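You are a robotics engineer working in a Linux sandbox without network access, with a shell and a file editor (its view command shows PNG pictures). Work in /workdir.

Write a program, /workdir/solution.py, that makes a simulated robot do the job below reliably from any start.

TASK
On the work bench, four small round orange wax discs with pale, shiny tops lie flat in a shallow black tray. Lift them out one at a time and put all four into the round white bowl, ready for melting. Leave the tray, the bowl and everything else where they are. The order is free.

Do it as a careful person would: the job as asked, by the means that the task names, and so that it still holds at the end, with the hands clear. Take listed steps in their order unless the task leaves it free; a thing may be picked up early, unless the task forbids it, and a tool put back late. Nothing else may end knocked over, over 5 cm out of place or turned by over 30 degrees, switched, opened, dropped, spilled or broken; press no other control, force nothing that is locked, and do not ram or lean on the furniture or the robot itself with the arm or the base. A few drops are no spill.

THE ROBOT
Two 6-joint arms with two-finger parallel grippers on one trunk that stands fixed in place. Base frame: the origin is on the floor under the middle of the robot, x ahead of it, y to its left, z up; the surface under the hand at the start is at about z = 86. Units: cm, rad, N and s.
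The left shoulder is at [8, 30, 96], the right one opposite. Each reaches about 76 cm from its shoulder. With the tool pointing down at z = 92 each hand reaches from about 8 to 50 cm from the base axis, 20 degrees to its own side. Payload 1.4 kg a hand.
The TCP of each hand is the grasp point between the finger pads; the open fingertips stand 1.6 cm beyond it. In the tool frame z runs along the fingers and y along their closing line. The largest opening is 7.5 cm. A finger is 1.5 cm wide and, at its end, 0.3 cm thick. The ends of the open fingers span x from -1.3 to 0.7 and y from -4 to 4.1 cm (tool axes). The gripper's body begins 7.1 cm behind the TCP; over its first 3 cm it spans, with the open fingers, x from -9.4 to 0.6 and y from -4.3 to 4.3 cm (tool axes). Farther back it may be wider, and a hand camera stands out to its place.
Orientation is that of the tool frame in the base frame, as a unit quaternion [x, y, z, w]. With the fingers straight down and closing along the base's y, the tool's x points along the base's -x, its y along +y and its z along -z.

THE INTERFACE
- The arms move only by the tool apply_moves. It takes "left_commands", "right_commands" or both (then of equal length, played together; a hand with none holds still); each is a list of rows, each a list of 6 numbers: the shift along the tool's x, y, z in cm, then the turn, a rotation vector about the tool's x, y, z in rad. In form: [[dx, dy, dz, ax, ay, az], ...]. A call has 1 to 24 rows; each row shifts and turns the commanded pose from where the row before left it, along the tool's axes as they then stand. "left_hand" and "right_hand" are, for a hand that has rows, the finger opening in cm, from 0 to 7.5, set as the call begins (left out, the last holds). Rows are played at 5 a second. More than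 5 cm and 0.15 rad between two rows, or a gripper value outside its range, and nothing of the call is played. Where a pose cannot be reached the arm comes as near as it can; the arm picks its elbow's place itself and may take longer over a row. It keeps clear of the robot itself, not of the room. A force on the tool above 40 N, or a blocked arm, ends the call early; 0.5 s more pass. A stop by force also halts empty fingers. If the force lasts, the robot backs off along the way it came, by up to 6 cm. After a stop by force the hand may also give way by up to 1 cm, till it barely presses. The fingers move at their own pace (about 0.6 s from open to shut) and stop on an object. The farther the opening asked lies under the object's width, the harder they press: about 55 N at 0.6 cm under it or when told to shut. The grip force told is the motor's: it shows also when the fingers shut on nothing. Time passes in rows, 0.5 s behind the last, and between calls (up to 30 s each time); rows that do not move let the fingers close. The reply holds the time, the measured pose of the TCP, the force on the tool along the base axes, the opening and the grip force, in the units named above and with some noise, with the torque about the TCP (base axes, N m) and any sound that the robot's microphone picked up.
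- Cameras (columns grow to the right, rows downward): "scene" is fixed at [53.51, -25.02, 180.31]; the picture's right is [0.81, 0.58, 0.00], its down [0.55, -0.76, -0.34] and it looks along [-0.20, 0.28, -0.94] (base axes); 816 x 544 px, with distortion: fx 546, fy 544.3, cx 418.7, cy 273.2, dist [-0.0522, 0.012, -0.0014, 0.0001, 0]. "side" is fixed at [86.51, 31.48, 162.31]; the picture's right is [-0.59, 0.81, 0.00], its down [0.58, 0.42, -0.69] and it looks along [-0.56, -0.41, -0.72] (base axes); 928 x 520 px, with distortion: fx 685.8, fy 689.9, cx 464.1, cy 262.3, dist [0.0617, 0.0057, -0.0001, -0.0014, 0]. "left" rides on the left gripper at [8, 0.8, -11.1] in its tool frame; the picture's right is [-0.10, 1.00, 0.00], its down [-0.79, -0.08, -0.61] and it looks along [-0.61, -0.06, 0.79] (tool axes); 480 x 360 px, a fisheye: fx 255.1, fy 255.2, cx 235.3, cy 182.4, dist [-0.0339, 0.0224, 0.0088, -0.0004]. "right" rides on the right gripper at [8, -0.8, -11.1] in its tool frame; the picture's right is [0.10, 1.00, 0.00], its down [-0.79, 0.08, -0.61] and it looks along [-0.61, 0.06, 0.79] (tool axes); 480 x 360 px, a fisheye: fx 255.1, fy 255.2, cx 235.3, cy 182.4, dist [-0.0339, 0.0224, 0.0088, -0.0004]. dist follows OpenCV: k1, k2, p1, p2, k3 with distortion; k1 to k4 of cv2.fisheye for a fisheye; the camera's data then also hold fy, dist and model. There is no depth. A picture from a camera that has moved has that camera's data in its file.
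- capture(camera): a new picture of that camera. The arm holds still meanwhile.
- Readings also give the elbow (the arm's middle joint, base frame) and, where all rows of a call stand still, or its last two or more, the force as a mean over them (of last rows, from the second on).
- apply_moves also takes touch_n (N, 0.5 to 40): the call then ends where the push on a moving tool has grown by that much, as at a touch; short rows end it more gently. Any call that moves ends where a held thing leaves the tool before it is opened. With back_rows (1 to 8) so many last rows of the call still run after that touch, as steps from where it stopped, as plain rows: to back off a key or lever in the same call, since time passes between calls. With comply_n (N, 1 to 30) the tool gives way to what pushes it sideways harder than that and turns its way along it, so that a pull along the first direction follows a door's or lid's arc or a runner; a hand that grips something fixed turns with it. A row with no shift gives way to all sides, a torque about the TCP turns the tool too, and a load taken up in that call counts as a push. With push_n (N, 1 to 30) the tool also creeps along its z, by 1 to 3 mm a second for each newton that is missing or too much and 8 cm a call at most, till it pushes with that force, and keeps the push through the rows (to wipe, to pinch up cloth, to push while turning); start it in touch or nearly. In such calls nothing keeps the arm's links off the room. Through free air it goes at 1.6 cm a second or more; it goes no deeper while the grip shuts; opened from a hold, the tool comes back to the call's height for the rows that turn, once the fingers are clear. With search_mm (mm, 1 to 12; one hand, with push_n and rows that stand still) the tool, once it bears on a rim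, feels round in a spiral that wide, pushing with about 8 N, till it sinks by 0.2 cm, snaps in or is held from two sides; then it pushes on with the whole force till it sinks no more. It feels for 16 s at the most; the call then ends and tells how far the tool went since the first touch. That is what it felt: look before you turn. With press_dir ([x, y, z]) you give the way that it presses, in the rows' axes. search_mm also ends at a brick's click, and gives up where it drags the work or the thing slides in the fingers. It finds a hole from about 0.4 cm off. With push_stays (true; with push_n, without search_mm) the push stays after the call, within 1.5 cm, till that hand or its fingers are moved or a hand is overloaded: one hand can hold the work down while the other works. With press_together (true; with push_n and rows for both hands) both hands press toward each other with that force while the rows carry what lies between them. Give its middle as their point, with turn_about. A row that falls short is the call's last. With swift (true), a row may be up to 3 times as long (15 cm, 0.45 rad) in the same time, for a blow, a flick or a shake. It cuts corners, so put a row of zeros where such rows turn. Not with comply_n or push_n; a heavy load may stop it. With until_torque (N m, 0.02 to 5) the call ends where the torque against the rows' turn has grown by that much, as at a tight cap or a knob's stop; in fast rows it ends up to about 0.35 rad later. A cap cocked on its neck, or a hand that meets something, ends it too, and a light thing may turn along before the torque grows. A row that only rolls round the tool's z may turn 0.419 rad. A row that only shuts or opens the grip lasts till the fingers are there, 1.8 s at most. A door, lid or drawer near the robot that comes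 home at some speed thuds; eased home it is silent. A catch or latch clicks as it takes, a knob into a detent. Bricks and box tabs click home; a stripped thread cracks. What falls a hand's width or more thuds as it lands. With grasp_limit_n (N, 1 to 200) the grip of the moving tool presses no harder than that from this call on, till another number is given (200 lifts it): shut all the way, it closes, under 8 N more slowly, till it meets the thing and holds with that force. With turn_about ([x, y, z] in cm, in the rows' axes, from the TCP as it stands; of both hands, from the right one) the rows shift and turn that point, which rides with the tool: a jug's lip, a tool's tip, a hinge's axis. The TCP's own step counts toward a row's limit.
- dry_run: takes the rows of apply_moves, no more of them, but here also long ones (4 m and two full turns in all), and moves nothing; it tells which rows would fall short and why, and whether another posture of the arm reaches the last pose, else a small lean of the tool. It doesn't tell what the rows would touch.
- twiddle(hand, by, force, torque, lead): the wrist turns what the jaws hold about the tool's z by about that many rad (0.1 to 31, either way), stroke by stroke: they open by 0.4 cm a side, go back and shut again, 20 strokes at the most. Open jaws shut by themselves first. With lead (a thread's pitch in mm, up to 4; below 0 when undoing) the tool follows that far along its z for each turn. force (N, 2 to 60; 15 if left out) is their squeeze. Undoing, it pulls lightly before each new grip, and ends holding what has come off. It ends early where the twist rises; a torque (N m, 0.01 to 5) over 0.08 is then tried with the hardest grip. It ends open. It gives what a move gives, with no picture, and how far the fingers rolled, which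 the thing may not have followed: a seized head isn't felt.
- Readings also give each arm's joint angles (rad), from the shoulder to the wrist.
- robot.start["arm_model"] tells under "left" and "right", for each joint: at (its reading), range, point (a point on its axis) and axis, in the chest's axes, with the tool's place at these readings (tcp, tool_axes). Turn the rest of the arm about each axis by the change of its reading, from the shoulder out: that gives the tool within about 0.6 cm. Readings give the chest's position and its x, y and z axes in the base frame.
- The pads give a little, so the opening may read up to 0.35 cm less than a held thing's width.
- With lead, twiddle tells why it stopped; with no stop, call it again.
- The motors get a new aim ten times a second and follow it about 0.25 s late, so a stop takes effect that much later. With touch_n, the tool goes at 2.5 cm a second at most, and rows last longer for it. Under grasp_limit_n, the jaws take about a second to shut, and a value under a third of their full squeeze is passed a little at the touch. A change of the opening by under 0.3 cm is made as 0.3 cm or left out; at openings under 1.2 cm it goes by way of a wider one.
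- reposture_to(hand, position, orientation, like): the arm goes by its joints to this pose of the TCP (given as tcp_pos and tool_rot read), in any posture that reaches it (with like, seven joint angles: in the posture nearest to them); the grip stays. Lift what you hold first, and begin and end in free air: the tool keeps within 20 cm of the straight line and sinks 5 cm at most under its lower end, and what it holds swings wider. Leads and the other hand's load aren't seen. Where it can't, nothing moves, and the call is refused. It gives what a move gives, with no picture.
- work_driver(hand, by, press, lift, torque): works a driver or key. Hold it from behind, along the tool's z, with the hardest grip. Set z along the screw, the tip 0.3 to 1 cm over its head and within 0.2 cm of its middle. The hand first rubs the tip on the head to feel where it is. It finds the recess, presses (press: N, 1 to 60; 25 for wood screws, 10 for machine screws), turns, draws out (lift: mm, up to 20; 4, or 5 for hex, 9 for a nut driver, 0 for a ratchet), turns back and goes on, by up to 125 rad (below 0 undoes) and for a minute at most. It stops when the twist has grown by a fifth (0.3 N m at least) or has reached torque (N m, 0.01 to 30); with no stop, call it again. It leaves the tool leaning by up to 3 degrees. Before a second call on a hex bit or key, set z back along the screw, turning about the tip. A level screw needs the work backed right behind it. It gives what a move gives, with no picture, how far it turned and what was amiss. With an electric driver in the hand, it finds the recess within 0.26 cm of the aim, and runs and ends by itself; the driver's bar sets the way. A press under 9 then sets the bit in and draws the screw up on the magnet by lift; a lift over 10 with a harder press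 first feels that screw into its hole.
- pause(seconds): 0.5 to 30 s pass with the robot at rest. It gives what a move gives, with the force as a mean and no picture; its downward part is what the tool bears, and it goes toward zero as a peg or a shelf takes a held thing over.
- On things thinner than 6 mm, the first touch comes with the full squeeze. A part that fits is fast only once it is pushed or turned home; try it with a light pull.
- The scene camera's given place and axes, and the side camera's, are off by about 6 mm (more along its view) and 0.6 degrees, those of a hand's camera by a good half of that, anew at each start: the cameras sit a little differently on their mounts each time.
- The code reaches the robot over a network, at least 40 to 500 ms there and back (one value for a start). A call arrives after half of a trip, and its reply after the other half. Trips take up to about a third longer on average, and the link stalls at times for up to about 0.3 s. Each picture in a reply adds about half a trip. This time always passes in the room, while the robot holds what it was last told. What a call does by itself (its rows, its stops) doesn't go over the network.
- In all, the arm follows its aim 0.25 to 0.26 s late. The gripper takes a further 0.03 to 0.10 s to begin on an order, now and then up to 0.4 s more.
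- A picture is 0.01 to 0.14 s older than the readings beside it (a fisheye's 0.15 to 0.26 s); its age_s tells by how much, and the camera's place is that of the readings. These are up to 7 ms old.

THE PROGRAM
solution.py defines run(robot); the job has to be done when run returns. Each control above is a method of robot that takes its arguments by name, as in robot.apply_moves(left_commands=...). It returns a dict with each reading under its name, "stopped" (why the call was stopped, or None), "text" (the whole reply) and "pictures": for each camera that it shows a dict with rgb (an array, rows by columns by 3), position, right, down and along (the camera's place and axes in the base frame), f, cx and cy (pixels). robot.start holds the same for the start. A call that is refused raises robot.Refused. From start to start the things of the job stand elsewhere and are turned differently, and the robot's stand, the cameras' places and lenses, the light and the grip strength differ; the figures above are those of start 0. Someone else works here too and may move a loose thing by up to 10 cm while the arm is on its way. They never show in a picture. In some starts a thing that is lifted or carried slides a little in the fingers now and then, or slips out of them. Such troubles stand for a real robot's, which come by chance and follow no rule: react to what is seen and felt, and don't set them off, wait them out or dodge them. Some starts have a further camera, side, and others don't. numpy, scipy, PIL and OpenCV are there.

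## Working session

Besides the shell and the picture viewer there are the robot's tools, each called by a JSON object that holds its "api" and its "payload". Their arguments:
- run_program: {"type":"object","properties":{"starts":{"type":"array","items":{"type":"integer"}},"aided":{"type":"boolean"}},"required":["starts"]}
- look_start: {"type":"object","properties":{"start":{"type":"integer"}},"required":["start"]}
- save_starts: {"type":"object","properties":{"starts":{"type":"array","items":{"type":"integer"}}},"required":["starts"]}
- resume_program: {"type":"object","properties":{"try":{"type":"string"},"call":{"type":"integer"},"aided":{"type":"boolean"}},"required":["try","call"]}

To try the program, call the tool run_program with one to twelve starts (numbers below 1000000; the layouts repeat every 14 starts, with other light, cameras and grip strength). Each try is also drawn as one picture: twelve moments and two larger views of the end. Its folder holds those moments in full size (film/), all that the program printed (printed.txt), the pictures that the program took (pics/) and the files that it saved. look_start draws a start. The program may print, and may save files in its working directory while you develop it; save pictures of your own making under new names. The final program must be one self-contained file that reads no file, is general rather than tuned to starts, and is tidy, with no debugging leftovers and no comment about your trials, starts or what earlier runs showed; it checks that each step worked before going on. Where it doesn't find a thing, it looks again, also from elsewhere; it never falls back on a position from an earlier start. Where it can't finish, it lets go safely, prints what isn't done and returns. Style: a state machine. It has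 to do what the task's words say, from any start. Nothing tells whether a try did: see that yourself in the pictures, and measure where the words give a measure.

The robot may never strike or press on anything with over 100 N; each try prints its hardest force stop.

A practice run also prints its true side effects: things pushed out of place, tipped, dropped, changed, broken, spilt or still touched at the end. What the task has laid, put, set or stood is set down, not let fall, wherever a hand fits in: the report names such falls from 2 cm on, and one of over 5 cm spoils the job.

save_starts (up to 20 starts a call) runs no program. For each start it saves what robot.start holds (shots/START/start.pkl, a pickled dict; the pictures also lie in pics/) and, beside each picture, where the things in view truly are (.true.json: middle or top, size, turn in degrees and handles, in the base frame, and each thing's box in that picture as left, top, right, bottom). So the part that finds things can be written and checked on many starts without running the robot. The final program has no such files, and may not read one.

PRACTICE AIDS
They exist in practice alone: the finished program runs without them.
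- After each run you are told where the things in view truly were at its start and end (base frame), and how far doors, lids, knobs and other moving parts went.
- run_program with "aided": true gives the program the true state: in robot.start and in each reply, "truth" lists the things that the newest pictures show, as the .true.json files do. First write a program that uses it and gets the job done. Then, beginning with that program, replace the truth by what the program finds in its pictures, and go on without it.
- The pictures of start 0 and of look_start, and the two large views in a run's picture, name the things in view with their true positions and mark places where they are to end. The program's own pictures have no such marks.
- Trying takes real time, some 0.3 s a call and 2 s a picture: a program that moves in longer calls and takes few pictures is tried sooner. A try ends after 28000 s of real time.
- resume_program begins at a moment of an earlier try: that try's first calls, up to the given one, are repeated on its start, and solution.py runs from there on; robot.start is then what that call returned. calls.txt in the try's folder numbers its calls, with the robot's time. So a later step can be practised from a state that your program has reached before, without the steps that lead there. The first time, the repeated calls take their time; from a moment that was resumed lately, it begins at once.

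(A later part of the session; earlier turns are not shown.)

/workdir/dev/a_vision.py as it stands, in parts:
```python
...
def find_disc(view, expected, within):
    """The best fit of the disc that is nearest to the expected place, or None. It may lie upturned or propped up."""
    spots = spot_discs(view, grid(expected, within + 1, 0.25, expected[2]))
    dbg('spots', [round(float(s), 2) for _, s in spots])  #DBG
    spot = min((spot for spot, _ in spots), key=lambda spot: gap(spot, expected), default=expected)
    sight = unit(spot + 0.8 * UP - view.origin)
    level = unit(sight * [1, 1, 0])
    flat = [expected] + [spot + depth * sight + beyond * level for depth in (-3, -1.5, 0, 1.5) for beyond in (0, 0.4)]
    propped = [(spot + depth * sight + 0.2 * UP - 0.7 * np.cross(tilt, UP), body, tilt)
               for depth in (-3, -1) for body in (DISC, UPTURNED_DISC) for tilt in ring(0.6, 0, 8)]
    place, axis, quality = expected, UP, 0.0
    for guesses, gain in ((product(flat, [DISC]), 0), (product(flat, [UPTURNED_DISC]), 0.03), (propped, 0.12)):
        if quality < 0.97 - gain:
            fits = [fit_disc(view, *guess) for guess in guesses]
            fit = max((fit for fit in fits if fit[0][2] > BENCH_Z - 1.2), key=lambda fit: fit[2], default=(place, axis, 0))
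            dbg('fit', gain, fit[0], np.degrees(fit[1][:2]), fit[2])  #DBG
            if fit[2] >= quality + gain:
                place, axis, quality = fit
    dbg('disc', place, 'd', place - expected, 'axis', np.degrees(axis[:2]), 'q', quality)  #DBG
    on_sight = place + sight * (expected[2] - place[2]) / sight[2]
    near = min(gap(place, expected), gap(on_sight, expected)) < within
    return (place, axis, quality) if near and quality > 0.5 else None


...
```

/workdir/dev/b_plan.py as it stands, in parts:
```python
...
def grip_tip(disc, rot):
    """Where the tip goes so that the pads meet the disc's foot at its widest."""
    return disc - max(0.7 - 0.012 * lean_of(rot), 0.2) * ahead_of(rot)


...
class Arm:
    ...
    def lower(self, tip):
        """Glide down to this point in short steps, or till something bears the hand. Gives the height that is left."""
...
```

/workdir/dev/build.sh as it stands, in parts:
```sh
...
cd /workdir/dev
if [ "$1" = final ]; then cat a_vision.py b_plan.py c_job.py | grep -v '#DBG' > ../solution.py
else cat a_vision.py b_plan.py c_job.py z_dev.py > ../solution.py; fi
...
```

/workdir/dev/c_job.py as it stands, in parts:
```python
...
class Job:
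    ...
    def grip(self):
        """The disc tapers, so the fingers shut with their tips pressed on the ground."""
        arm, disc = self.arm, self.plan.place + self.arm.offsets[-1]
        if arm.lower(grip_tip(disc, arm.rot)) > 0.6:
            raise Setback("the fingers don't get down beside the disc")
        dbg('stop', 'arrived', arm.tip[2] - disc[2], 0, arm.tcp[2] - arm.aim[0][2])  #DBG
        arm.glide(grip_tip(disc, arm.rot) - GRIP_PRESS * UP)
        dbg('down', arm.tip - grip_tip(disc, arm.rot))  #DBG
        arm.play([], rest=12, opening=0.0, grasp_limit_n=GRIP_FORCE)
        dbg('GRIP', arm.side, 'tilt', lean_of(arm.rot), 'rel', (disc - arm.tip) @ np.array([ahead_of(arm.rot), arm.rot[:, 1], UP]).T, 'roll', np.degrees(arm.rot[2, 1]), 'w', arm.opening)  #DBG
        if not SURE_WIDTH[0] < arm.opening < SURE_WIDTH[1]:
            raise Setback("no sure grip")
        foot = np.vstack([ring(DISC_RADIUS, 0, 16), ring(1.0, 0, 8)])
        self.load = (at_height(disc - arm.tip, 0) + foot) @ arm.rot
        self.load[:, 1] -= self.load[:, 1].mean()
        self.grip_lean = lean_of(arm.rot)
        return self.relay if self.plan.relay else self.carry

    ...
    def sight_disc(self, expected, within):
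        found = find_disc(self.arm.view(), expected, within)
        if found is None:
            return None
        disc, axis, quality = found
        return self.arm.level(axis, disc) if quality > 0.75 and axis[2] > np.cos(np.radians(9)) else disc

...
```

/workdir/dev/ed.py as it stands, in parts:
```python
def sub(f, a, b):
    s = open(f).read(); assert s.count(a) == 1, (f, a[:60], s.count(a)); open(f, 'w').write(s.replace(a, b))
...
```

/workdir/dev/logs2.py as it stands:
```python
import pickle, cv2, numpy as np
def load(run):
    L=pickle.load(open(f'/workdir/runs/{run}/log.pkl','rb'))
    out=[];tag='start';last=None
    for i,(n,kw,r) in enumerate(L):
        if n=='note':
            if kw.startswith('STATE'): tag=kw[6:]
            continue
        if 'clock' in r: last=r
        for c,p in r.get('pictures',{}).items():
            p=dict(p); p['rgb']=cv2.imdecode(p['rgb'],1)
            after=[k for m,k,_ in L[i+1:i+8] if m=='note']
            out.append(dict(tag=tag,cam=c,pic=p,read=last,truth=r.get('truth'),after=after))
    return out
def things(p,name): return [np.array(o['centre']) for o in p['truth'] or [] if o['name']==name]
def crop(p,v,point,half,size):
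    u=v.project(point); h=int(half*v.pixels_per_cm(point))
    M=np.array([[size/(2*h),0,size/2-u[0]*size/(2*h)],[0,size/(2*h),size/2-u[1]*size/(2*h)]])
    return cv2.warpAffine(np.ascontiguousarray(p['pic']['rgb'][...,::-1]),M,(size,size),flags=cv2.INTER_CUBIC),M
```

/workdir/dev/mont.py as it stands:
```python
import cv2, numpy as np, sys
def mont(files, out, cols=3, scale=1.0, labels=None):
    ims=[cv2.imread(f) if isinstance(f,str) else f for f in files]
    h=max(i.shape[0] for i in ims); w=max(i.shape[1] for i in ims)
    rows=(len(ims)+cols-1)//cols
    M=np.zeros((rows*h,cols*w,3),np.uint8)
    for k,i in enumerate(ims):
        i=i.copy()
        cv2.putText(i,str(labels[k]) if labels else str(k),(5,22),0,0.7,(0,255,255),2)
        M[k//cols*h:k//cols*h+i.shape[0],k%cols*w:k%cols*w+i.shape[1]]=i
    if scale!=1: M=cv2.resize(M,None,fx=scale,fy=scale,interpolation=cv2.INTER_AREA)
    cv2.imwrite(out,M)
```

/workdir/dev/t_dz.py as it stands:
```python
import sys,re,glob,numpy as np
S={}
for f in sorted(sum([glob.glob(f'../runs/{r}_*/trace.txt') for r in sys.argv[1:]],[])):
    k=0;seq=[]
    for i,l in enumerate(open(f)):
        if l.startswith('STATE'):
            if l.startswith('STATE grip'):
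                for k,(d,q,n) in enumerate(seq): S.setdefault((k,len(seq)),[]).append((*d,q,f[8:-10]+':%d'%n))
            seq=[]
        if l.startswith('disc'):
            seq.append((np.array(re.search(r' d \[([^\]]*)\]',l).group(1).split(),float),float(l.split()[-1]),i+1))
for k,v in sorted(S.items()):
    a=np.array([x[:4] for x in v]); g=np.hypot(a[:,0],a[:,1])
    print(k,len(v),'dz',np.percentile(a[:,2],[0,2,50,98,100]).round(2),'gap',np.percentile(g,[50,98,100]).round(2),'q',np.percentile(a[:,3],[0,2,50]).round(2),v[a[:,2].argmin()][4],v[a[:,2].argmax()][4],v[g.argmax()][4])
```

```bash
cd /workdir/dev && sed -n 640,735p ../runs/020_start35/trace.txt | cut -c1-220; cat t_pics.py
```

```text
bowl [48.12 21.64 92.12] 1.00
mv l 422.90 tip [48.66 -3.87 90.48] lag [-0.35 -0.   -1.29] tilt 22.76 w 3.67 13.00 F [ 8.9 -6.5  0.2]  
mv l 427.30 tip [48.5  15.68 95.77] lag [-0.04 -6.16 -0.53] tilt 23.37 w 0.65 0.00 F [-6.6  0.6 -3.1]  stopped in row 13 (left hand): the held thing left the tool; the commanded pose is now the measured one
STATE withdraw
mv l 429.10 tip [48.46 15.65 95.79] lag [-0.04 -0.03  0.02] tilt 23.36 w 4.58 0.10 F [-1.   0.8 -0.3]  
mv l 431.90 tip [30.32 40.11 97.7 ] lag [0.32 0.11 0.1 ] tilt 15.28 w 4.58 0.00 F [1.7 0.7 1.1]  
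STATE survey
   truth make[53.6,-12.7,87.0]y89 wash[48.9,22.8,89.1] wax [49.8,25.3,87.4]t7 wax [51.2,21.8,87.2] wax [44.6,4.7,86.8]t180 wax [46.5,23.7,87.2]
bowl [48.16 21.62 92.12] 1.00
cand [44.   3.5 86.4] 0.67 1.00
cand [ 67.  -13.   86.4] 0.25 0.38
cand [70.5  0.  86.4] 0.22 0.36
scale 98.89
tray [ 52.99 -13.79  86.4 ] 89.16 1.00
survey [ 58.6  -20.78 181.09] [48.16 21.62 92.12] out [[44.   3.5 86. ]] in [[45.81 22.47 86.4 ] [48.81 24.07 86.4 ] [50.41 20.87 86.4 ]]
STATE choose
choose left [44.   3.5 86. ] 8.00 0 room 3.65 lean 8   
STATE approach
mv l 436.30 tip [44.56  3.81 96.98] lag [0.03 0.1  0.53] tilt 15.68 w 4.58 0.00 F [-6.4  4.5 -4. ]  
mv l 438.90 tip [43.99  3.95 91.37] lag [-0.04  0.03  0.44] tilt 10.00 w 4.58 0.10 F [-5.7  3.9 -1.2]  
   truth make[53.6,-12.7,87.0]y89 wash[48.9,22.8,89.1] wax [49.8,25.3,87.4]t7 wax [51.2,21.8,87.2] wax [44.6,4.7,86.8]t180 wax [46.5,23.7,87.2]
spots [0.55]
fit 0 [44.63  3.44 86.6 ] [ 5.52 -1.23] 0.65
fit 0.03 [44.37  3.77 86.64] [ 2.02 -3.57] 0.86
disc [44.37  3.77 86.64] d [-0.14  0.05 -0.21] axis [ 2.02 -3.57] q 0.86
mv l 441.50 tip [44.28  3.64 89.36] lag [0.08 0.01 0.74] tilt 12.98 w 4.58 0.10 F [-2.9  2.4  0.6]  
   truth make[53.6,-12.7,87.0]y89 wash[48.9,22.8,89.1] wax [49.8,25.3,87.4]t7 wax [51.2,21.8,87.2] wax [44.6,4.7,86.8]t180 wax [46.5,23.7,87.2]
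spots [0.63]
fit 0 [44.72  3.15 86.46] [ 6.57 -3.23] 0.77
fit 0.03 [45.72  2.23 84.96] [3.37 1.07] 0.78
fit 0.12 [44.46  3.21 86.18] [26.59 -0.82] 0.65
disc [44.72  3.15 86.46] d [ 0.13 -0.23 -0.2 ] axis [ 6.57 -3.23] q 0.77
mv l 445.50 tip [44.81  3.24 88.44] lag [0.03 0.08 0.54] tilt 20.55 w 4.58 0.10 F [-0.8  2.2 -0.2]  
mv l 446.90 tip [44.95  3.1  87.92] lag [0.11 0.04 0.72] tilt 20.62 w 4.58 0.00 F [ 1.2 -0.4  1.2]  
mv l 448.10 tip [44.83  3.13 87.17] lag [0.07 0.02 0.54] tilt 20.03 w 4.58 0.10 F [-2.3  1.5  0. ]  
   truth make[53.6,-12.7,87.0]y89 wash[48.9,22.8,89.1] wax [49.8,25.3,87.4]t7 wax [51.2,21.8,87.2] wax [44.6,4.7,86.8]t180 wax [46.5,23.7,87.2]
spots [0.64]
fit 0 [44.53  3.35 86.75] [6.84 2.61] 0.70
fit 0.03 [45.21  2.88 85.85] [-9.75 -0.43] 0.80
fit 0.12 [45.5   2.7  85.49] [-16.35   1.61] 0.72
disc [45.21  2.88 85.85] d [-0.03 -0.02 -0.7 ] axis [-9.75 -0.43] q 0.80
STATE grip
mv l 452.10 tip [44.85  3.11 86.59] lag [ 0.09 -0.    0.66] tilt 19.70 w 4.58 0.10 F [-3.8  2.9  0.2]  
mv l 453.50 tip [44.87  3.13 86.54] lag [0.11 0.   1.31] tilt 19.70 w 4.58 0.00 F [-3.9  3.4  2.6]  
stop BLOCKED 0.69 0.77 1.31
mv l 454.50 tip [44.75  3.19 86.72] lag [0.   0.05 0.82] tilt 19.34 w 4.58 0.00 F [-6.9  6.  -0.4]  
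STATE withdraw
mv l 456.90 tip [44.72  3.33 94.73] lag [-0.01  0.12 -0.87] tilt 24.56 w 4.58 0.00 F [-1.5  1.  -2.9]  
mv l 460.40 tip [30.12 40.08 97.31] lag [ 0.14  0.08 -0.29] tilt 14.74 w 4.58 0.20 F [ 1.  -0.4 -0.5]  
STATE survey
   truth make[53.6,-12.7,87.0]y89 wash[48.9,22.8,89.1] wax [49.8,25.3,87.4]t7 wax [51.2,21.8,87.2] wax [44.6,4.7,86.8]t180 wax [46.5,23.7,87.2]
bowl [48.15 21.62 92.12] 1.00
cand [44.   3.5 86.4] 0.68 1.00
cand [ 67.  -13.   86.4] 0.25 0.38
cand [70.5  0.  86.4] 0.22 0.29
scale 98.87
tray [ 52.99 -13.79  86.4 ] 89.17 1.00
survey [ 58.6  -20.78 181.09] [48.15 21.62 92.12] out [[44.   3.5 86. ]] in [[45.8  22.47 86.4 ] [49.   24.07 86.4 ] [50.6  20.47 86.4 ]]
STATE choose
choose left [44.   3.5 86. ] 18.00 0 room 3.65 lean 8   
STATE approach
mv l 464.70 tip [44.63  3.77 96.64] lag [0.04 0.09 0.44] tilt 21.60 w 4.58 0.00 F [-5.   3.4 -2.9]  
mv l 467.30 tip [44.19  3.88 91.38] lag [0.04 0.01 0.61] tilt 16.46 w 4.58 0.20 F [ 1.2 -0.2  0.7]  
   truth make[53.6,-12.7,87.0]y89 wash[48.9,22.8,89.1] wax [49.8,25.3,87.4]t7 wax [51.2,21.8,87.2] wax [44.6,4.7,86.8]t180 wax [46.5,23.7,87.2]
spots [0.68]
fit 0 [45.53  2.92 87.15] [-0.45  0.  ] 0.76
fit 0.03 [45.34  3.1  86.87] [-4.02  2.21] 0.92
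disc [45.34  3.1  86.87] d [ 0.78 -0.6   0.27] axis [-4.02  2.21] q 0.92
mv l 469.90 tip [44.39  3.63 89.51] lag [-0.01 -0.01  0.93] tilt 11.86 w 4.58 0.00 F [-0.6  0.5  1.6]  
   truth make[53.6,-12.7,87.0]y89 wash[48.9,22.8,89.1] wax [49.8,25.3,87.4]t7 wax [51.2,21.8,87.2] wax [44.6,4.7,86.8]t180 wax [46.5,23.7,87.2]
spots [0.81]
fit 0 [46.11  2.29 85.55] [0.45 2.01] 0.68
fit 0.03 [45.57  2.72 85.55] [ 5.8  -3.38] 0.79
fit 0.12 [44.99  2.65 85.32] [29.07  2.42] 0.79
disc [45.57  2.72 85.55] d [ 0.66 -0.62 -1.24] axis [ 5.8  -3.38] q 0.79
mv l 474.00 tip [45.74  2.8  88.19] lag [-0.01  0.1   0.33] tilt 20.93 w 4.58 0.00 F [ 2.4 -0.5  0.3]  
mv l 475.40 tip [45.84  2.66 87.95] lag [0.08 0.09 0.79] tilt 21.03 w 4.58 0.00 F [-4.   2.2 -0.2]  
mv l 476.80 tip [45.85  2.66 87.6 ] lag [0.18 0.09 1.14] tilt 20.85 w 4.58 0.10 F [-5.9  4.9  0. ]  
mv l 478.20 tip [45.84  2.63 87.5 ] lag [0.27 0.06 1.74] tilt 20.48 w 4.56 0.00 F [-0.8  1.4  3.6]  
stop BLOCKED 0.97 1.41 1.74
mv l 479.20 tip [45.7   2.78 87.54] lag [0.14 0.2  1.08] tilt 20.05 w 4.58 0.10 F [-7.1  5.4 -1.4]  
STATE withdraw
mv l 481.40 tip [45.75  3.01 95.01] lag [ 0.07  0.21 -0.59] tilt 24.86 w 4.58 0.00 F [-4.6  3.2 -3.3]  
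mv l 484.90 tip [30.21 40.15 97.38] lag [ 0.22  0.15 -0.22] tilt 15.08 w 4.58 0.10 F [3.  0.6 1.2]  
STATE survey
   truth make[53.6,-12.7,87.0]y89 wash[48.9,22.8,89.1] wax [49.8,25.3,87.4]t7 wax [51.2,21.8,87.2] wax [44.6,4.7,86.8]t180 wax [46.5,23.7,87.2]
bowl [48.15 21.62 92.12] 1.00
cand [44.   3.5 86.4] 0.67 1.00
cand [ 67.  -13.   86.4] 0.26 0.37
cand [70.5  0.  86.4] 0.21 0.35
scale 98.89
tray [ 52.99 -13.79  86.4 ] 89.17 1.00
survey [ 58.6  -20.78 181.09] [48.15 21.62 92.12] out [[44.   3.5 86. ]] in [[45.8  22.47 86.4 ] [48.8  24.07 86.4 ] [50.4  20.87 86.4 ]]
STATE choose
choose left [44.   3.5 86. ] 15.00 0 room 3.66 lean 8 shove [ 2.06  2.95 -0.  ] 
STATE approach
import sys,cv2,numpy as np
from logs2 import load
from mont import mont
from sol import View
def pics(run):
    import pickle
    L=pickle.load(open(f'/workdir/runs/{run}/log.pkl','rb')); out=[]; line=0
    for n,kw,r in L:
        if n=='note': line+=1; continue
        for c,p in r.get('pictures',{}).items():
            p=dict(p); p['rgb']=cv2.imdecode(p['rgb'],1); out.append((line,c,p,r))
    return out
if __name__=='__main__':
    ims=[];lab=[]
    for a in sys.argv[1:]:
        run,ls=a.split(':'); P=pics(run)
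        for l in ls.split(','):
            line,c,p,r=min(P,key=lambda x:abs(x[0]-int(l)))
            im=np.ascontiguousarray(p['rgb'][...,::-1])
            if c in('scene','side'):
                u=View(p).project(np.array([52.,3,86])).astype(int)
                M=np.array([[2,0,240-2*u[0]],[0,2,180-2*u[1]]],float); im=cv2.warpAffine(im,M,(480,360))
            ims.append(im); lab.append('%s %d %s'%(run[-2:],line,c))
    mont(ims,'/workdir/dev/o.png',3,0.85,lab)
```

```bash
cd /workdir/dev && cat t_flip.py; grep -l "t180\|t17[0-9]" ../runs/*/trace.txt; ls ../runs
```

```text
import sys,re,time,numpy as np
import sol
from t_pics import pics
def vec(s): return np.array(s.split(),float)
for a in sys.argv[1:]:
    run,ls=a.split(':'); P=pics(run); L=open(f'../runs/{run}/trace.txt').read().split('\n')
    for l in map(int,ls.split(',')):
        exp=vec(re.search(r'\[([^\]]*)\]',L[l]).group(1))
        line,c,p,r=[x for x in P if x[0]>l][0]
        v=sol.View(p); sol._lines.clear(); t=time.time()
        f=sol.find_disc(v,exp,3.5)
        print(run[-2:],l,line,'%.1fs'%(time.time()-t),'OK' if f else 'NONE',' | '.join(re.sub(r'\s+',' ',re.sub(r'(\d\.\d)\d(?=.*\])',r'\1',x[4:])) for x in sol._lines if x.startswith('fit')))
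../runs/012_start14/trace.txt
../runs/012_start19/trace.txt
../runs/012_start22/trace.txt
../runs/012_start24/trace.txt
../runs/012_start26/trace.txt
../runs/012_start29/trace.txt
../runs/015_start16/trace.txt
../runs/020_start16/trace.txt
../runs/020_start24/trace.txt
../runs/020_start35/trace.txt
002_start0
003_start0
004_start0
004_start12
004_start15
006_start0
006_start12
006_start15
007_start0
008_start0
009_start0
009_start12
009_start15
009_start2
010_start0
010_start12
010_start3
011_start1
011_start10
011_start11
011_start12
011_start13
011_start3
011_start4
011_start5
011_start6
011_start7
011_start8
011_start9
012_start14
012_start19
012_start22
012_start24
012_start26
012_start29
013_start0
014_start0
015_start15
015_start16
015_start17
015_start18
015_start20
015_start29
016_start16
016_start21
016_start26
016_start30
017_start14
017_start19
017_start22
017_start24
017_start30
017_start32
018_start14
018_start16
018_start19
018_start24
018_start32
019_start32
020_start14
020_start16
020_start19
020_start24
020_start35
```

```bash
cd /workdir/dev && python3 t_dz.py 011 015 016; python3 - <<'E'
import glob,re,numpy as np
q=[]
for f in sorted(sum([glob.glob(f'../runs/{r}_*/trace.txt') for r in ('011','015','016','017','019','020')],[])):
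    for i,l in enumerate(open(f)):
        if l.startswith('disc'):
            d=np.array(re.search(r' d \[([^\]]*)\]',l).group(1).split(),float)
            q.append((float(l.split()[-1]),d[2],f[8:-10],i+1))
a=np.array([x[:2] for x in q])
for lo,hi in ((0,.5),(.5,.7),(.7,.8),(.8,.85),(.85,.9),(.9,.95),(.95,1.01)):
    m=(a[:,0]>=lo)&(a[:,0]<hi); print(lo,hi,m.sum(),np.percentile(a[m,1],[0,10,50,90,100]).round(2) if m.any() else '')
print([(x[2],x[3],x[0],x[1]) for x in q if 0.5<=x[0]<0.85])
E
```

```text
(0, 3) 160 dz [-0.49 -0.37  0.34  1.46  1.59] gap [1.07 2.81 3.14] q [0.84 0.89 1.  ] 011_start9:25 011_start7:29 016_start30:87
(1, 3) 160 dz [-0.28 -0.07  0.02  0.2   0.25] gap [0.13 0.34 0.39] q [0.72 0.83 0.98] 011_start8:241 015_start15:31 011_start12:134
(2, 3) 160 dz [-0.26 -0.12  0.    0.11  0.83] gap [0.08 0.28 0.76] q [0.69 0.76 0.96] 015_start16:168 015_start29:183 015_start29:183
0 0.5 15 [-0.61 -0.38  0.    0.92  1.6 ]
0.5 0.7 32 [-2.3  -0.85 -0.18  0.04  0.25]
0.7 0.8 65 [-3.6  -1.82 -0.07  0.22  0.44]
0.8 0.85 23 [-1.84 -0.64  0.02  0.48  0.72]
0.85 0.9 61 [-1.82 -0.48  0.01  0.63  1.01]
0.9 0.95 86 [-1.73 -0.15 -0.    0.66  1.16]
0.95 1.01 683 [-0.7  -0.09  0.03  0.46  1.59]
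[('015_start16', 156, 0.84, np.float64(0.72)), ('016_start16', 95, 0.79, np.float64(-0.12)), ('016_start16', 234, 0.76, np.float64(-0.14)), ('016_start16', 352, 0.8, np.float64(-0.1)), ('016_start30', 93, 0.83, np.float64(0.11)), ('016_start30', 100, 0.72, np.float64(-0.09)), ('016_start30', 212, 0.72, np.float64(0.13)), ('016_start30', 219, 0.71, np.float64(-0.19)), ('016_start30', 329, 0.77, np.float64(0.22)), ('016_start30', 336, 0.69, np.float64(-0.07)), ('016_start30', 446, 0.8, np.float64(0.07)), ('016_start30', 455, 0.76, np.float64(-0.08)), ('017_start14', 150, 0.7, np.float64(0.03)), ('017_start14', 157, 0.72, np.float64(-0.33)), ('017_start14', 208, 0.56, np.float64(-0.54)), ('017_start14', 217, 0.59, np.float64(-0.04)), ('017_start14', 263, 0.59, np.float64(-0.83)), ('017_start14', 277, 0.8, np.float64(-0.29)), ('017_start14', 320, 0.57, np.float64(-0.45)), ('017_start14', 329, 0.62, np.float64(0.23)), ('017_start19', 166, 0.62, np.float64(-0.61)), ('017_start19', 173, 0.73, np.float64(-1.93)), ('017_start19', 180, 0.8, np.float64(0.51)), ('017_start19', 212, 0.55, np.float64(-0.2)), ('017_start19', 219, 0.78, np.float64(-1.89)), ('017_start19', 226, 0.73, np.float64(-3.6)), ('017_start19', 259, 0.69, np.float64(-0.84)), ('017_start19', 266, 0.72, np.float64(-3.38)), ('017_start19', 273, 0.8, np.float64(0.37)), ('017_start19', 374, 0.57, np.float64(-2.3)), ('017_start19', 381, 0.73, np.float64(-2.81)), ('017_start19', 388, 0.71, np.float64(-1.91)), ('017_start19', 625, 0.78, np.float64(0.07)), ('017_start19', 635, 0.72, np.float64(-0.05)), ('017_start22', 171, 0.78, np.float64(0.02)), ('017_start22', 178, 0.75, np.float64(-0.06)), ('017_start30', 97, 0.83, np.float64(-0.01)), ('017_start30', 106, 0.67, np.float64(-0.15)), ('017_start30', 155, 0.81, np.float64(0.1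)), ('017_start30', 163, 0.73, np.float64(-0.15)), ('017_start30', 226, 0.79, np.float64(-0.19)), ('017_start30', 344, 0.75, np.float64(0.15)), ('017_start30', 352, 0.67, np.float64(-0.2)), ('017_start30', 468, 0.76, np.float64(0.27)), ('017_start30', 477, 0.71, np.float64(-0.07)), ('017_start30', 591, 0.77, np.float64(0.22)), ('017_start30', 600, 0.69, np.float64(-0.14)), ('017_start32', 161, 0.65, np.float64(0.01)), ('017_start32', 314, 0.75, np.float64(-0.58)), ('017_start32', 321, 0.71, np.float64(-0.62)), ('017_start32', 361, 0.7, np.float64(-0.95)), ('017_start32', 368, 0.72, np.float64(-0.05)), ('017_start32', 407, 0.8, np.float64(0.26)), ('017_start32', 414, 0.77, np.float64(0.15)), ('017_start32', 477, 0.7, np.float64(0.16)), ('017_start32', 484, 0.72, np.float64(0.14)), ('017_start32', 491, 0.58, np.float64(-0.84)), ('017_start32', 662, 0.54, np.float64(0.04)), ('017_start32', 690, 0.81, np.float64(-0.54)), ('017_start32', 697, 0.73, np.float64(-0.75)), ('017_start32', 704, 0.76, np.float64(0.33)), ('017_start32', 865, 0.8, np.float64(0.05)), ('017_start32', 872, 0.51, np.float64(-1.85)), ('017_start32', 902, 0.74, np.float64(-0.01)), ('017_start32', 909, 0.67, np.float64(0.02)), ('017_start32', 916, 0.61, np.float64(-0.34)), ('017_start32', 955, 0.78, np.float64(-1.16)), ('017_start32', 991, 0.73, np.float64(-1.71)), ('017_start32', 998, 0.7, np.float64(0.44)), ('017_start32', 1033, 0.74, np.float64(-0.95)), ('017_start32', 1063, 0.69, np.float64(-0.02)), ('017_start32', 1070, 0.71, np.float64(0.14)), ('017_start32', 1077, 0.63, np.float64(-0.37)), ('017_start32', 1123, 0.79, np.float64(0.14)), ('017_start32', 1130, 0.64, np.float64(-2.03)), ('017_start32', 1160, 0.8, np.float64(-1.84)), ('017_start32', 1167, 0.79, np.float64(0.32)), ('017_start32', 1174, 0.75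, np.float64(0.2)), ('017_start32', 1237, 0.71, np.float64(-0.01)), ('017_start32', 1244, 0.72, np.float64(0.09)), ('017_start32', 1286, 0.71, np.float64(0.06)), ('017_start32', 1323, 0.77, np.float64(-0.38)), ('017_start32', 1345, 0.71, np.float64(-2.14)), ('017_start32', 1382, 0.75, np.float64(-0.85)), ('019_start32', 98, 0.51, np.float64(0.13)), ('019_start32', 106, 0.65, np.float64(-0.85)), ('019_start32', 153, 0.78, np.float64(0.24)), ('019_start32', 254, 0.66, np.float64(-0.25)), ('019_start32', 315, 0.63, np.float64(0.25)), ('019_start32', 420, 0.77, np.float64(-0.06)), ('020_start14', 256, 0.83, np.float64(-0.19)), ('020_start14', 263, 0.75, np.float64(0.19)), ('020_start14', 270, 0.58, np.float64(-0.16)), ('020_start16', 105, 0.66, np.float64(-0.14)), ('020_start16', 310, 0.83, np.float64(-0.06)), ('020_start16', 317, 0.82, np.float64(0.16)), ('020_start16', 440, 0.81, np.float64(0.02)), ('020_start16', 448, 0.68, np.float64(-0.17)), ('020_start16', 569, 0.76, np.float64(-0.07)), ('020_start16', 690, 0.83, np.float64(-0.13)), ('020_start19', 102, 0.69, np.float64(-0.33)), ('020_start19', 152, 0.77, np.float64(0.43)), ('020_start19', 159, 0.69, np.float64(-0.06)), ('020_start19', 166, 0.76, np.float64(-0.06)), ('020_start19', 217, 0.77, np.float64(0.06)), ('020_start24', 239, 0.71, np.float64(-0.24)), ('020_start24', 248, 0.84, np.float64(0.63)), ('020_start24', 453, 0.82, np.float64(0.32)), ('020_start24', 460, 0.79, np.float64(-0.63)), ('020_start24', 492, 0.76, np.float64(-0.31)), ('020_start24', 499, 0.76, np.float64(0.02)), ('020_start24', 506, 0.74, np.float64(0.14)), ('020_start24', 515, 0.67, np.float64(-0.15)), ('020_start35', 671, 0.77, np.float64(-0.2)), ('020_start35', 680, 0.8, np.float64(-0.7)), ('020_start35', 714, 0.79, np.float64(-1.24)), ('020_start35',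 879, 0.78, np.float64(-0.68)), ('020_start35', 886, 0.7, np.float64(-0.27)), ('020_start35', 926, 0.8, np.float64(-0.08)), ('020_start35', 935, 0.81, np.float64(-0.67))]
```

```bash
cd /workdir/dev && mkdir -p old/v14 && cp a_vision.py b_plan.py c_job.py old/v14/ && cat ed.py && python3 - <<'E'
from ed import *
sub('a_vision.py','''    on_sight = place + sight * (expected[2] - place[2]) / sight[2]
    near =''','''    if quality < 0.93:  # where its outline is partly missed, a disc seems smaller and so farther down
        place = place + sight * max(expected[2] - 0.25 - place[2], 0) / sight[2]
    on_sight = place + sight * (expected[2] - place[2]) / sight[2]
    near =''')
sub('c_job.py','if quality > 0.75 and axis','if quality > 0.82 and axis')
sub('c_job.py','if arm.lower(grip_tip(disc, arm.rot)) > 0.6:','if arm.lower(grip_tip(disc, arm.rot)) > 0.8:')
E
./build.sh; cat x_drop.py; cat x_walls.py
```

```text
def sub(f, a, b):
    s = open(f).read(); assert s.count(a) == 1, (f, a[:60], s.count(a)); open(f, 'w').write(s.replace(a, b))
def swap(f, start, end, b):
    s = open(f).read(); assert s.count(start) == 1, (f, start, s.count(start)); i = s.index(start); j = s.index(end, i + 1); open(f, 'w').write(s[:i] + b + s[j:])


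# practice scenario: let go of the disc somewhere on the way, as a slip would
_rng = np.random.default_rng()
_left = [2]
_carry = Job.carry
def _dropping_carry(self):
    if _left[0] <= 0:
        return _carry(self)
    _left[0] -= 1
    arm = self.arm
    real_go = arm.go
    def go(*poses, **kw):
        if len(poses) < 3:
            return real_go(*poses, **kw)
        pts = [arm.tip] + [p[0] for p in poses]
        seg = [gap(a, b) for a, b in zip(pts, pts[1:])]
        left = _rng.uniform(5.5, 19)   # distance from the bowl's middle
        s = max(sum(seg) - left, 0.1); out = []
        for a, b, l, p in zip(pts, pts[1:], seg, poses):
            if s > l: out.append(p); s -= l
            else: out.append((a + (b - a) * s / l, p[1])); break
        real_go(*out, pace=2.0, rest=0)
        dbg('SOUND DROP', left, arm.tip)
        arm.play([], rest=3, opening=OPENING)
        raise Setback('practice drop')
    arm.go = go
    try:
        return _carry(self)
    finally:
        del arm.go
_dropping_carry.__name__ = 'carry'
Job.carry = _dropping_carry


TARGETS = {12: [(-6.28, 11.28), (2, 11.28), (6.28, -11.28), (-2, -11.28)],
           0: [(6.28, 11.28), (-1, 11.28), (6.28, 0), (-6.28, -11.28)],
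           3: [(-3, 11.28), (4, 11.28), (-6.28, 0), (3, -11.28)]}
class WallJob(Job):
    def prepare(self):
        Job.prepare(self); self.withdraw()
        arm = self.arm = self.arms[1]
        L0 = Layout(self.fixed_view('scene'))
        key = 12 if L0.tray[0][0] > 55.5 else 0 if L0.tray[0][0] > 50.7 else 3
        done = []
        for t in TARGETS[key]:
          for _ in range(3):
            try:
                L = self.layout = Layout(self.fixed_view('scene'))
                t = np.array(t); n = unit(np.r_[np.sign(t) * (abs(t) > [6.2, 11.2]), 0])
                goal = at_height(L.tray[0][:2] + t, FLOOR_Z); back = 2.6 * n / abs(n).max()
                free = [d for d in L.outside if all(gap(d, g) > 2.5 for g in done)]
                disc = min(free, key=lambda d: gap(d, goal))
                self.plan = plan_grip(arm, L, disc)._replace(relay=plan_grip(arm, L, disc, goal - back))
                self.approach(); self.grip(); self.relay()
                arm.play([], rest=4, opening=OPENING)
                place = goal - back + arm.offsets[-1]
                arm.glide(arm.tip + 3.5 * UP)
                place = self.sight_disc(place, 2)
                arm.play([], rest=4, opening=0.0)
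                tip = place - 3.0 * n - 0.5 * ahead_of(arm.rot) + 0.5 * UP
                arm.glide(tip + 2.3 * UP); arm.lower(tip)
                for k in (0.33, 0.67, 1): arm.glide(tip + k * (back + 0.7 * n))
                arm.glide(arm.tip - 0.8 * n); arm.lift(TRAVEL_Z)
                done.append(goal); self.withdraw()
                break
            except Setback as e:
                dbg('setup setback', e); self.withdraw()
        dbg('SETUP DONE', len([1 for n, _, _ in _log if n not in ('note', 'start')]))
        return self.survey
def _run(robot):
    WallJob(robot).run()
```

{"api": "run_program", "payload": {"starts": [40], "aided": true}}

```text
start 40: the program ran to its end; ended at 400 s after 208 calls; force stops 0; side effects: none; picture: runs/021_start40/film.png
truly, at the start (base frame, cm): wax disc middle [55.0, -17.2, 87.2], turned 90.0 degrees; washing bowl middle [55.5, 21.0, 89.1], turned 155.0 degrees; wax disc middle [55.0, -7.2, 87.2], turned 90.0 degrees; wax disc middle [61.0, -17.2, 87.2], turned 90.0 degrees; wax disc middle [61.0, -7.2, 87.2], turned 90.0 degrees; makeup tray middle [58.0, -12.2, 87.0], turned 90.0 degrees; cleaning cloth middle [55.7, 53.2, 86.3], its own corners [[65.0, 46.6, 86.3], [62.2, 62.1, 86.3], [46.7, 59.6, 86.3], [49.5, 44.1, 86.4]], 100% lying open; tablet drawer middle [62.5, -38.6, 72.8], slid to 0.0 (shut 0.0, open 33.0); comb middle [74.0, 26.8, 86.2], turned -94.0 degrees; dental drawer middle [62.5, 8.5, 72.8], slid to 0.0 (shut 0.0, open 33.0); pill crusher middle [77.0, -35.5, 88.1], turned 0.0 degrees; battery drawer middle [62.5, 56.2, 72.8], slid to 0.0 (shut 0.0, open 33.0); pill crusher lever middle [77.0, -31.7, 95.6], turned to -75.0 degrees (shut -75.0, open 0.0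); tablet middle [74.2, -47.3, 86.7], turned -90.0 degrees; saline bottle middle [78.0, -19.0, 91.4], turned -90.0 degrees; tablet middle [74.2, -50.5, 86.7], turned -90.0 degrees
truly, at the end (base frame, cm): wax disc middle [54.9, 18.6, 87.2], turned 111.0 degrees; washing bowl middle [55.5, 21.0, 89.1], turned 155.0 degrees; wax disc middle [57.9, 21.0, 87.2], turned 120.0 degrees; wax disc middle [55.1, 23.8, 88.1], turned 127.0 degrees; wax disc middle [53.4, 22.2, 87.2], turned 125.0 degrees; cleaning cloth middle [55.7, 53.2, 86.3], its own corners [[65.0, 46.6, 86.3], [62.2, 62.1, 86.3], [46.7, 59.6, 86.3], [49.5, 44.1, 86.4]], 100% lying open; second monday morning lid middle [51.1, -74.6, 88.1], turned to -0.0 degrees (shut 0.0, open 115.0); tablet drawer middle [62.5, -38.6, 72.8], slid to 0.0 (shut 0.0, open 33.0); makeup tray middle [58.5, -12.6, 87.0], turned 89.0 degrees; second tuesday morning lid middle [51.3, -77.4, 88.1], turned to -0.0 degrees (shut 0.0, open 115.0); folded glasses middle [60.0, 71.0, 88.1], turned -100.0 degrees; battery drawer middle [62.5, 56.2, 72.8], slid to 0.0 (shut 0.0, open 33.0)
truly, parts that move: tablet drawer slides from 0 (shut) to 330 (open) mm: 0 at the start, 0 to 0 on the way, 0 at the end; dental drawer slides from 0 (shut) to 330 (open) mm: 0 at the start, 0 to 0 on the way, 0 at the end; battery drawer slides from 0 (shut) to 330 (open) mm: 0 at the start, 0 to 0 on the way, 0 at the end; pill crusher lever turns from -75 (shut) to 0 (open) degrees: -75 at the start, -75 to -75 on the way, -75 at the end; battery tester slider slides from 0 (shut) to 14 (open) mm: -0 at the start, -0 to -0 on the way, -0 at the end; second monday morning lid turns from 0 (shut) to 115 (open) degrees: -0 at the start, -0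 to -0 on the way, -0 at the end; second tuesday morning lid turns from 0 (shut) to 115 (open) degrees: -0 at the start, -0 to -0 on the way, -0 at the end
Done: all discs are in the bowl.
attempts 8
```

```bash
cd /workdir/dev && python3 t_sum2.py 021_start40; grep -n "truth" ../runs/021_start40/trace.txt | awk '{print $1,$3}' | uniq -f1
```

```text
== 021_start40

24 r [55.0,-7.2,87.2] b28.2 21.0 0 room 4.0 lean 8 >T dz-0.1 | l23 w3.69 dz-0.1
77 l [53.8,-3.4,87.2] b24.5 29.0 0 room 3.9 lean 8 dz-0.0 | l31 w3.67 BOWL dz-0.1
141 r [61.2,-7.3,87.2] b28.9 34.0 0 room 5.2 lean 8 >T dz-0.0 | l35 w3.67 dz0.1
193 l [54.7,-3.3,87.2] b24.3 28.0 0 room 4.2 lean 8 dz-0.0 | l32 w3.67 BOWL dz-0.0
256 r [55.2,-17.2,87.2] b38.2 15.0 0 room 4.1 lean 8 >T dz-0.1 | l16 w3.67 dz-0.0
308 l [54.0,-3.7,87.2] b24.7 28.0 0 room 4.0 lean 8 dz0.0 | l32 w3.69 BOWL dz0.1
373 r [61.3,-17.4,87.2] b38.8 27.0 0 room 5.2 lean 8 >T dz0.0 | l29 w3.65 dz0.1
424 l [54.5,-3.1,87.2] b24.1 27.0 0 room 3.8 lean 8 dz-0.0 | l33 w3.69 BOWL dz-0.1
1: make[58.0,-12.2,87.0]y90
66: make[58.1,-12.3,87.0]y90
106: make[58.2,-12.3,87.0]y90
114: wash[55.5,21.0,89.1]
129: make[58.2,-12.3,87.0]y90
183: make[58.3,-12.3,87.0]y89
298: make[58.3,-12.5,87.0]y90
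339: make[58.4,-12.4,87.0]y89
415: make[58.4,-12.5,87.0]y89
453: make[58.5,-12.6,87.0]y89
461: wash[55.5,21.0,89.1]
477: make[58.5,-12.6,87.0]y89
```

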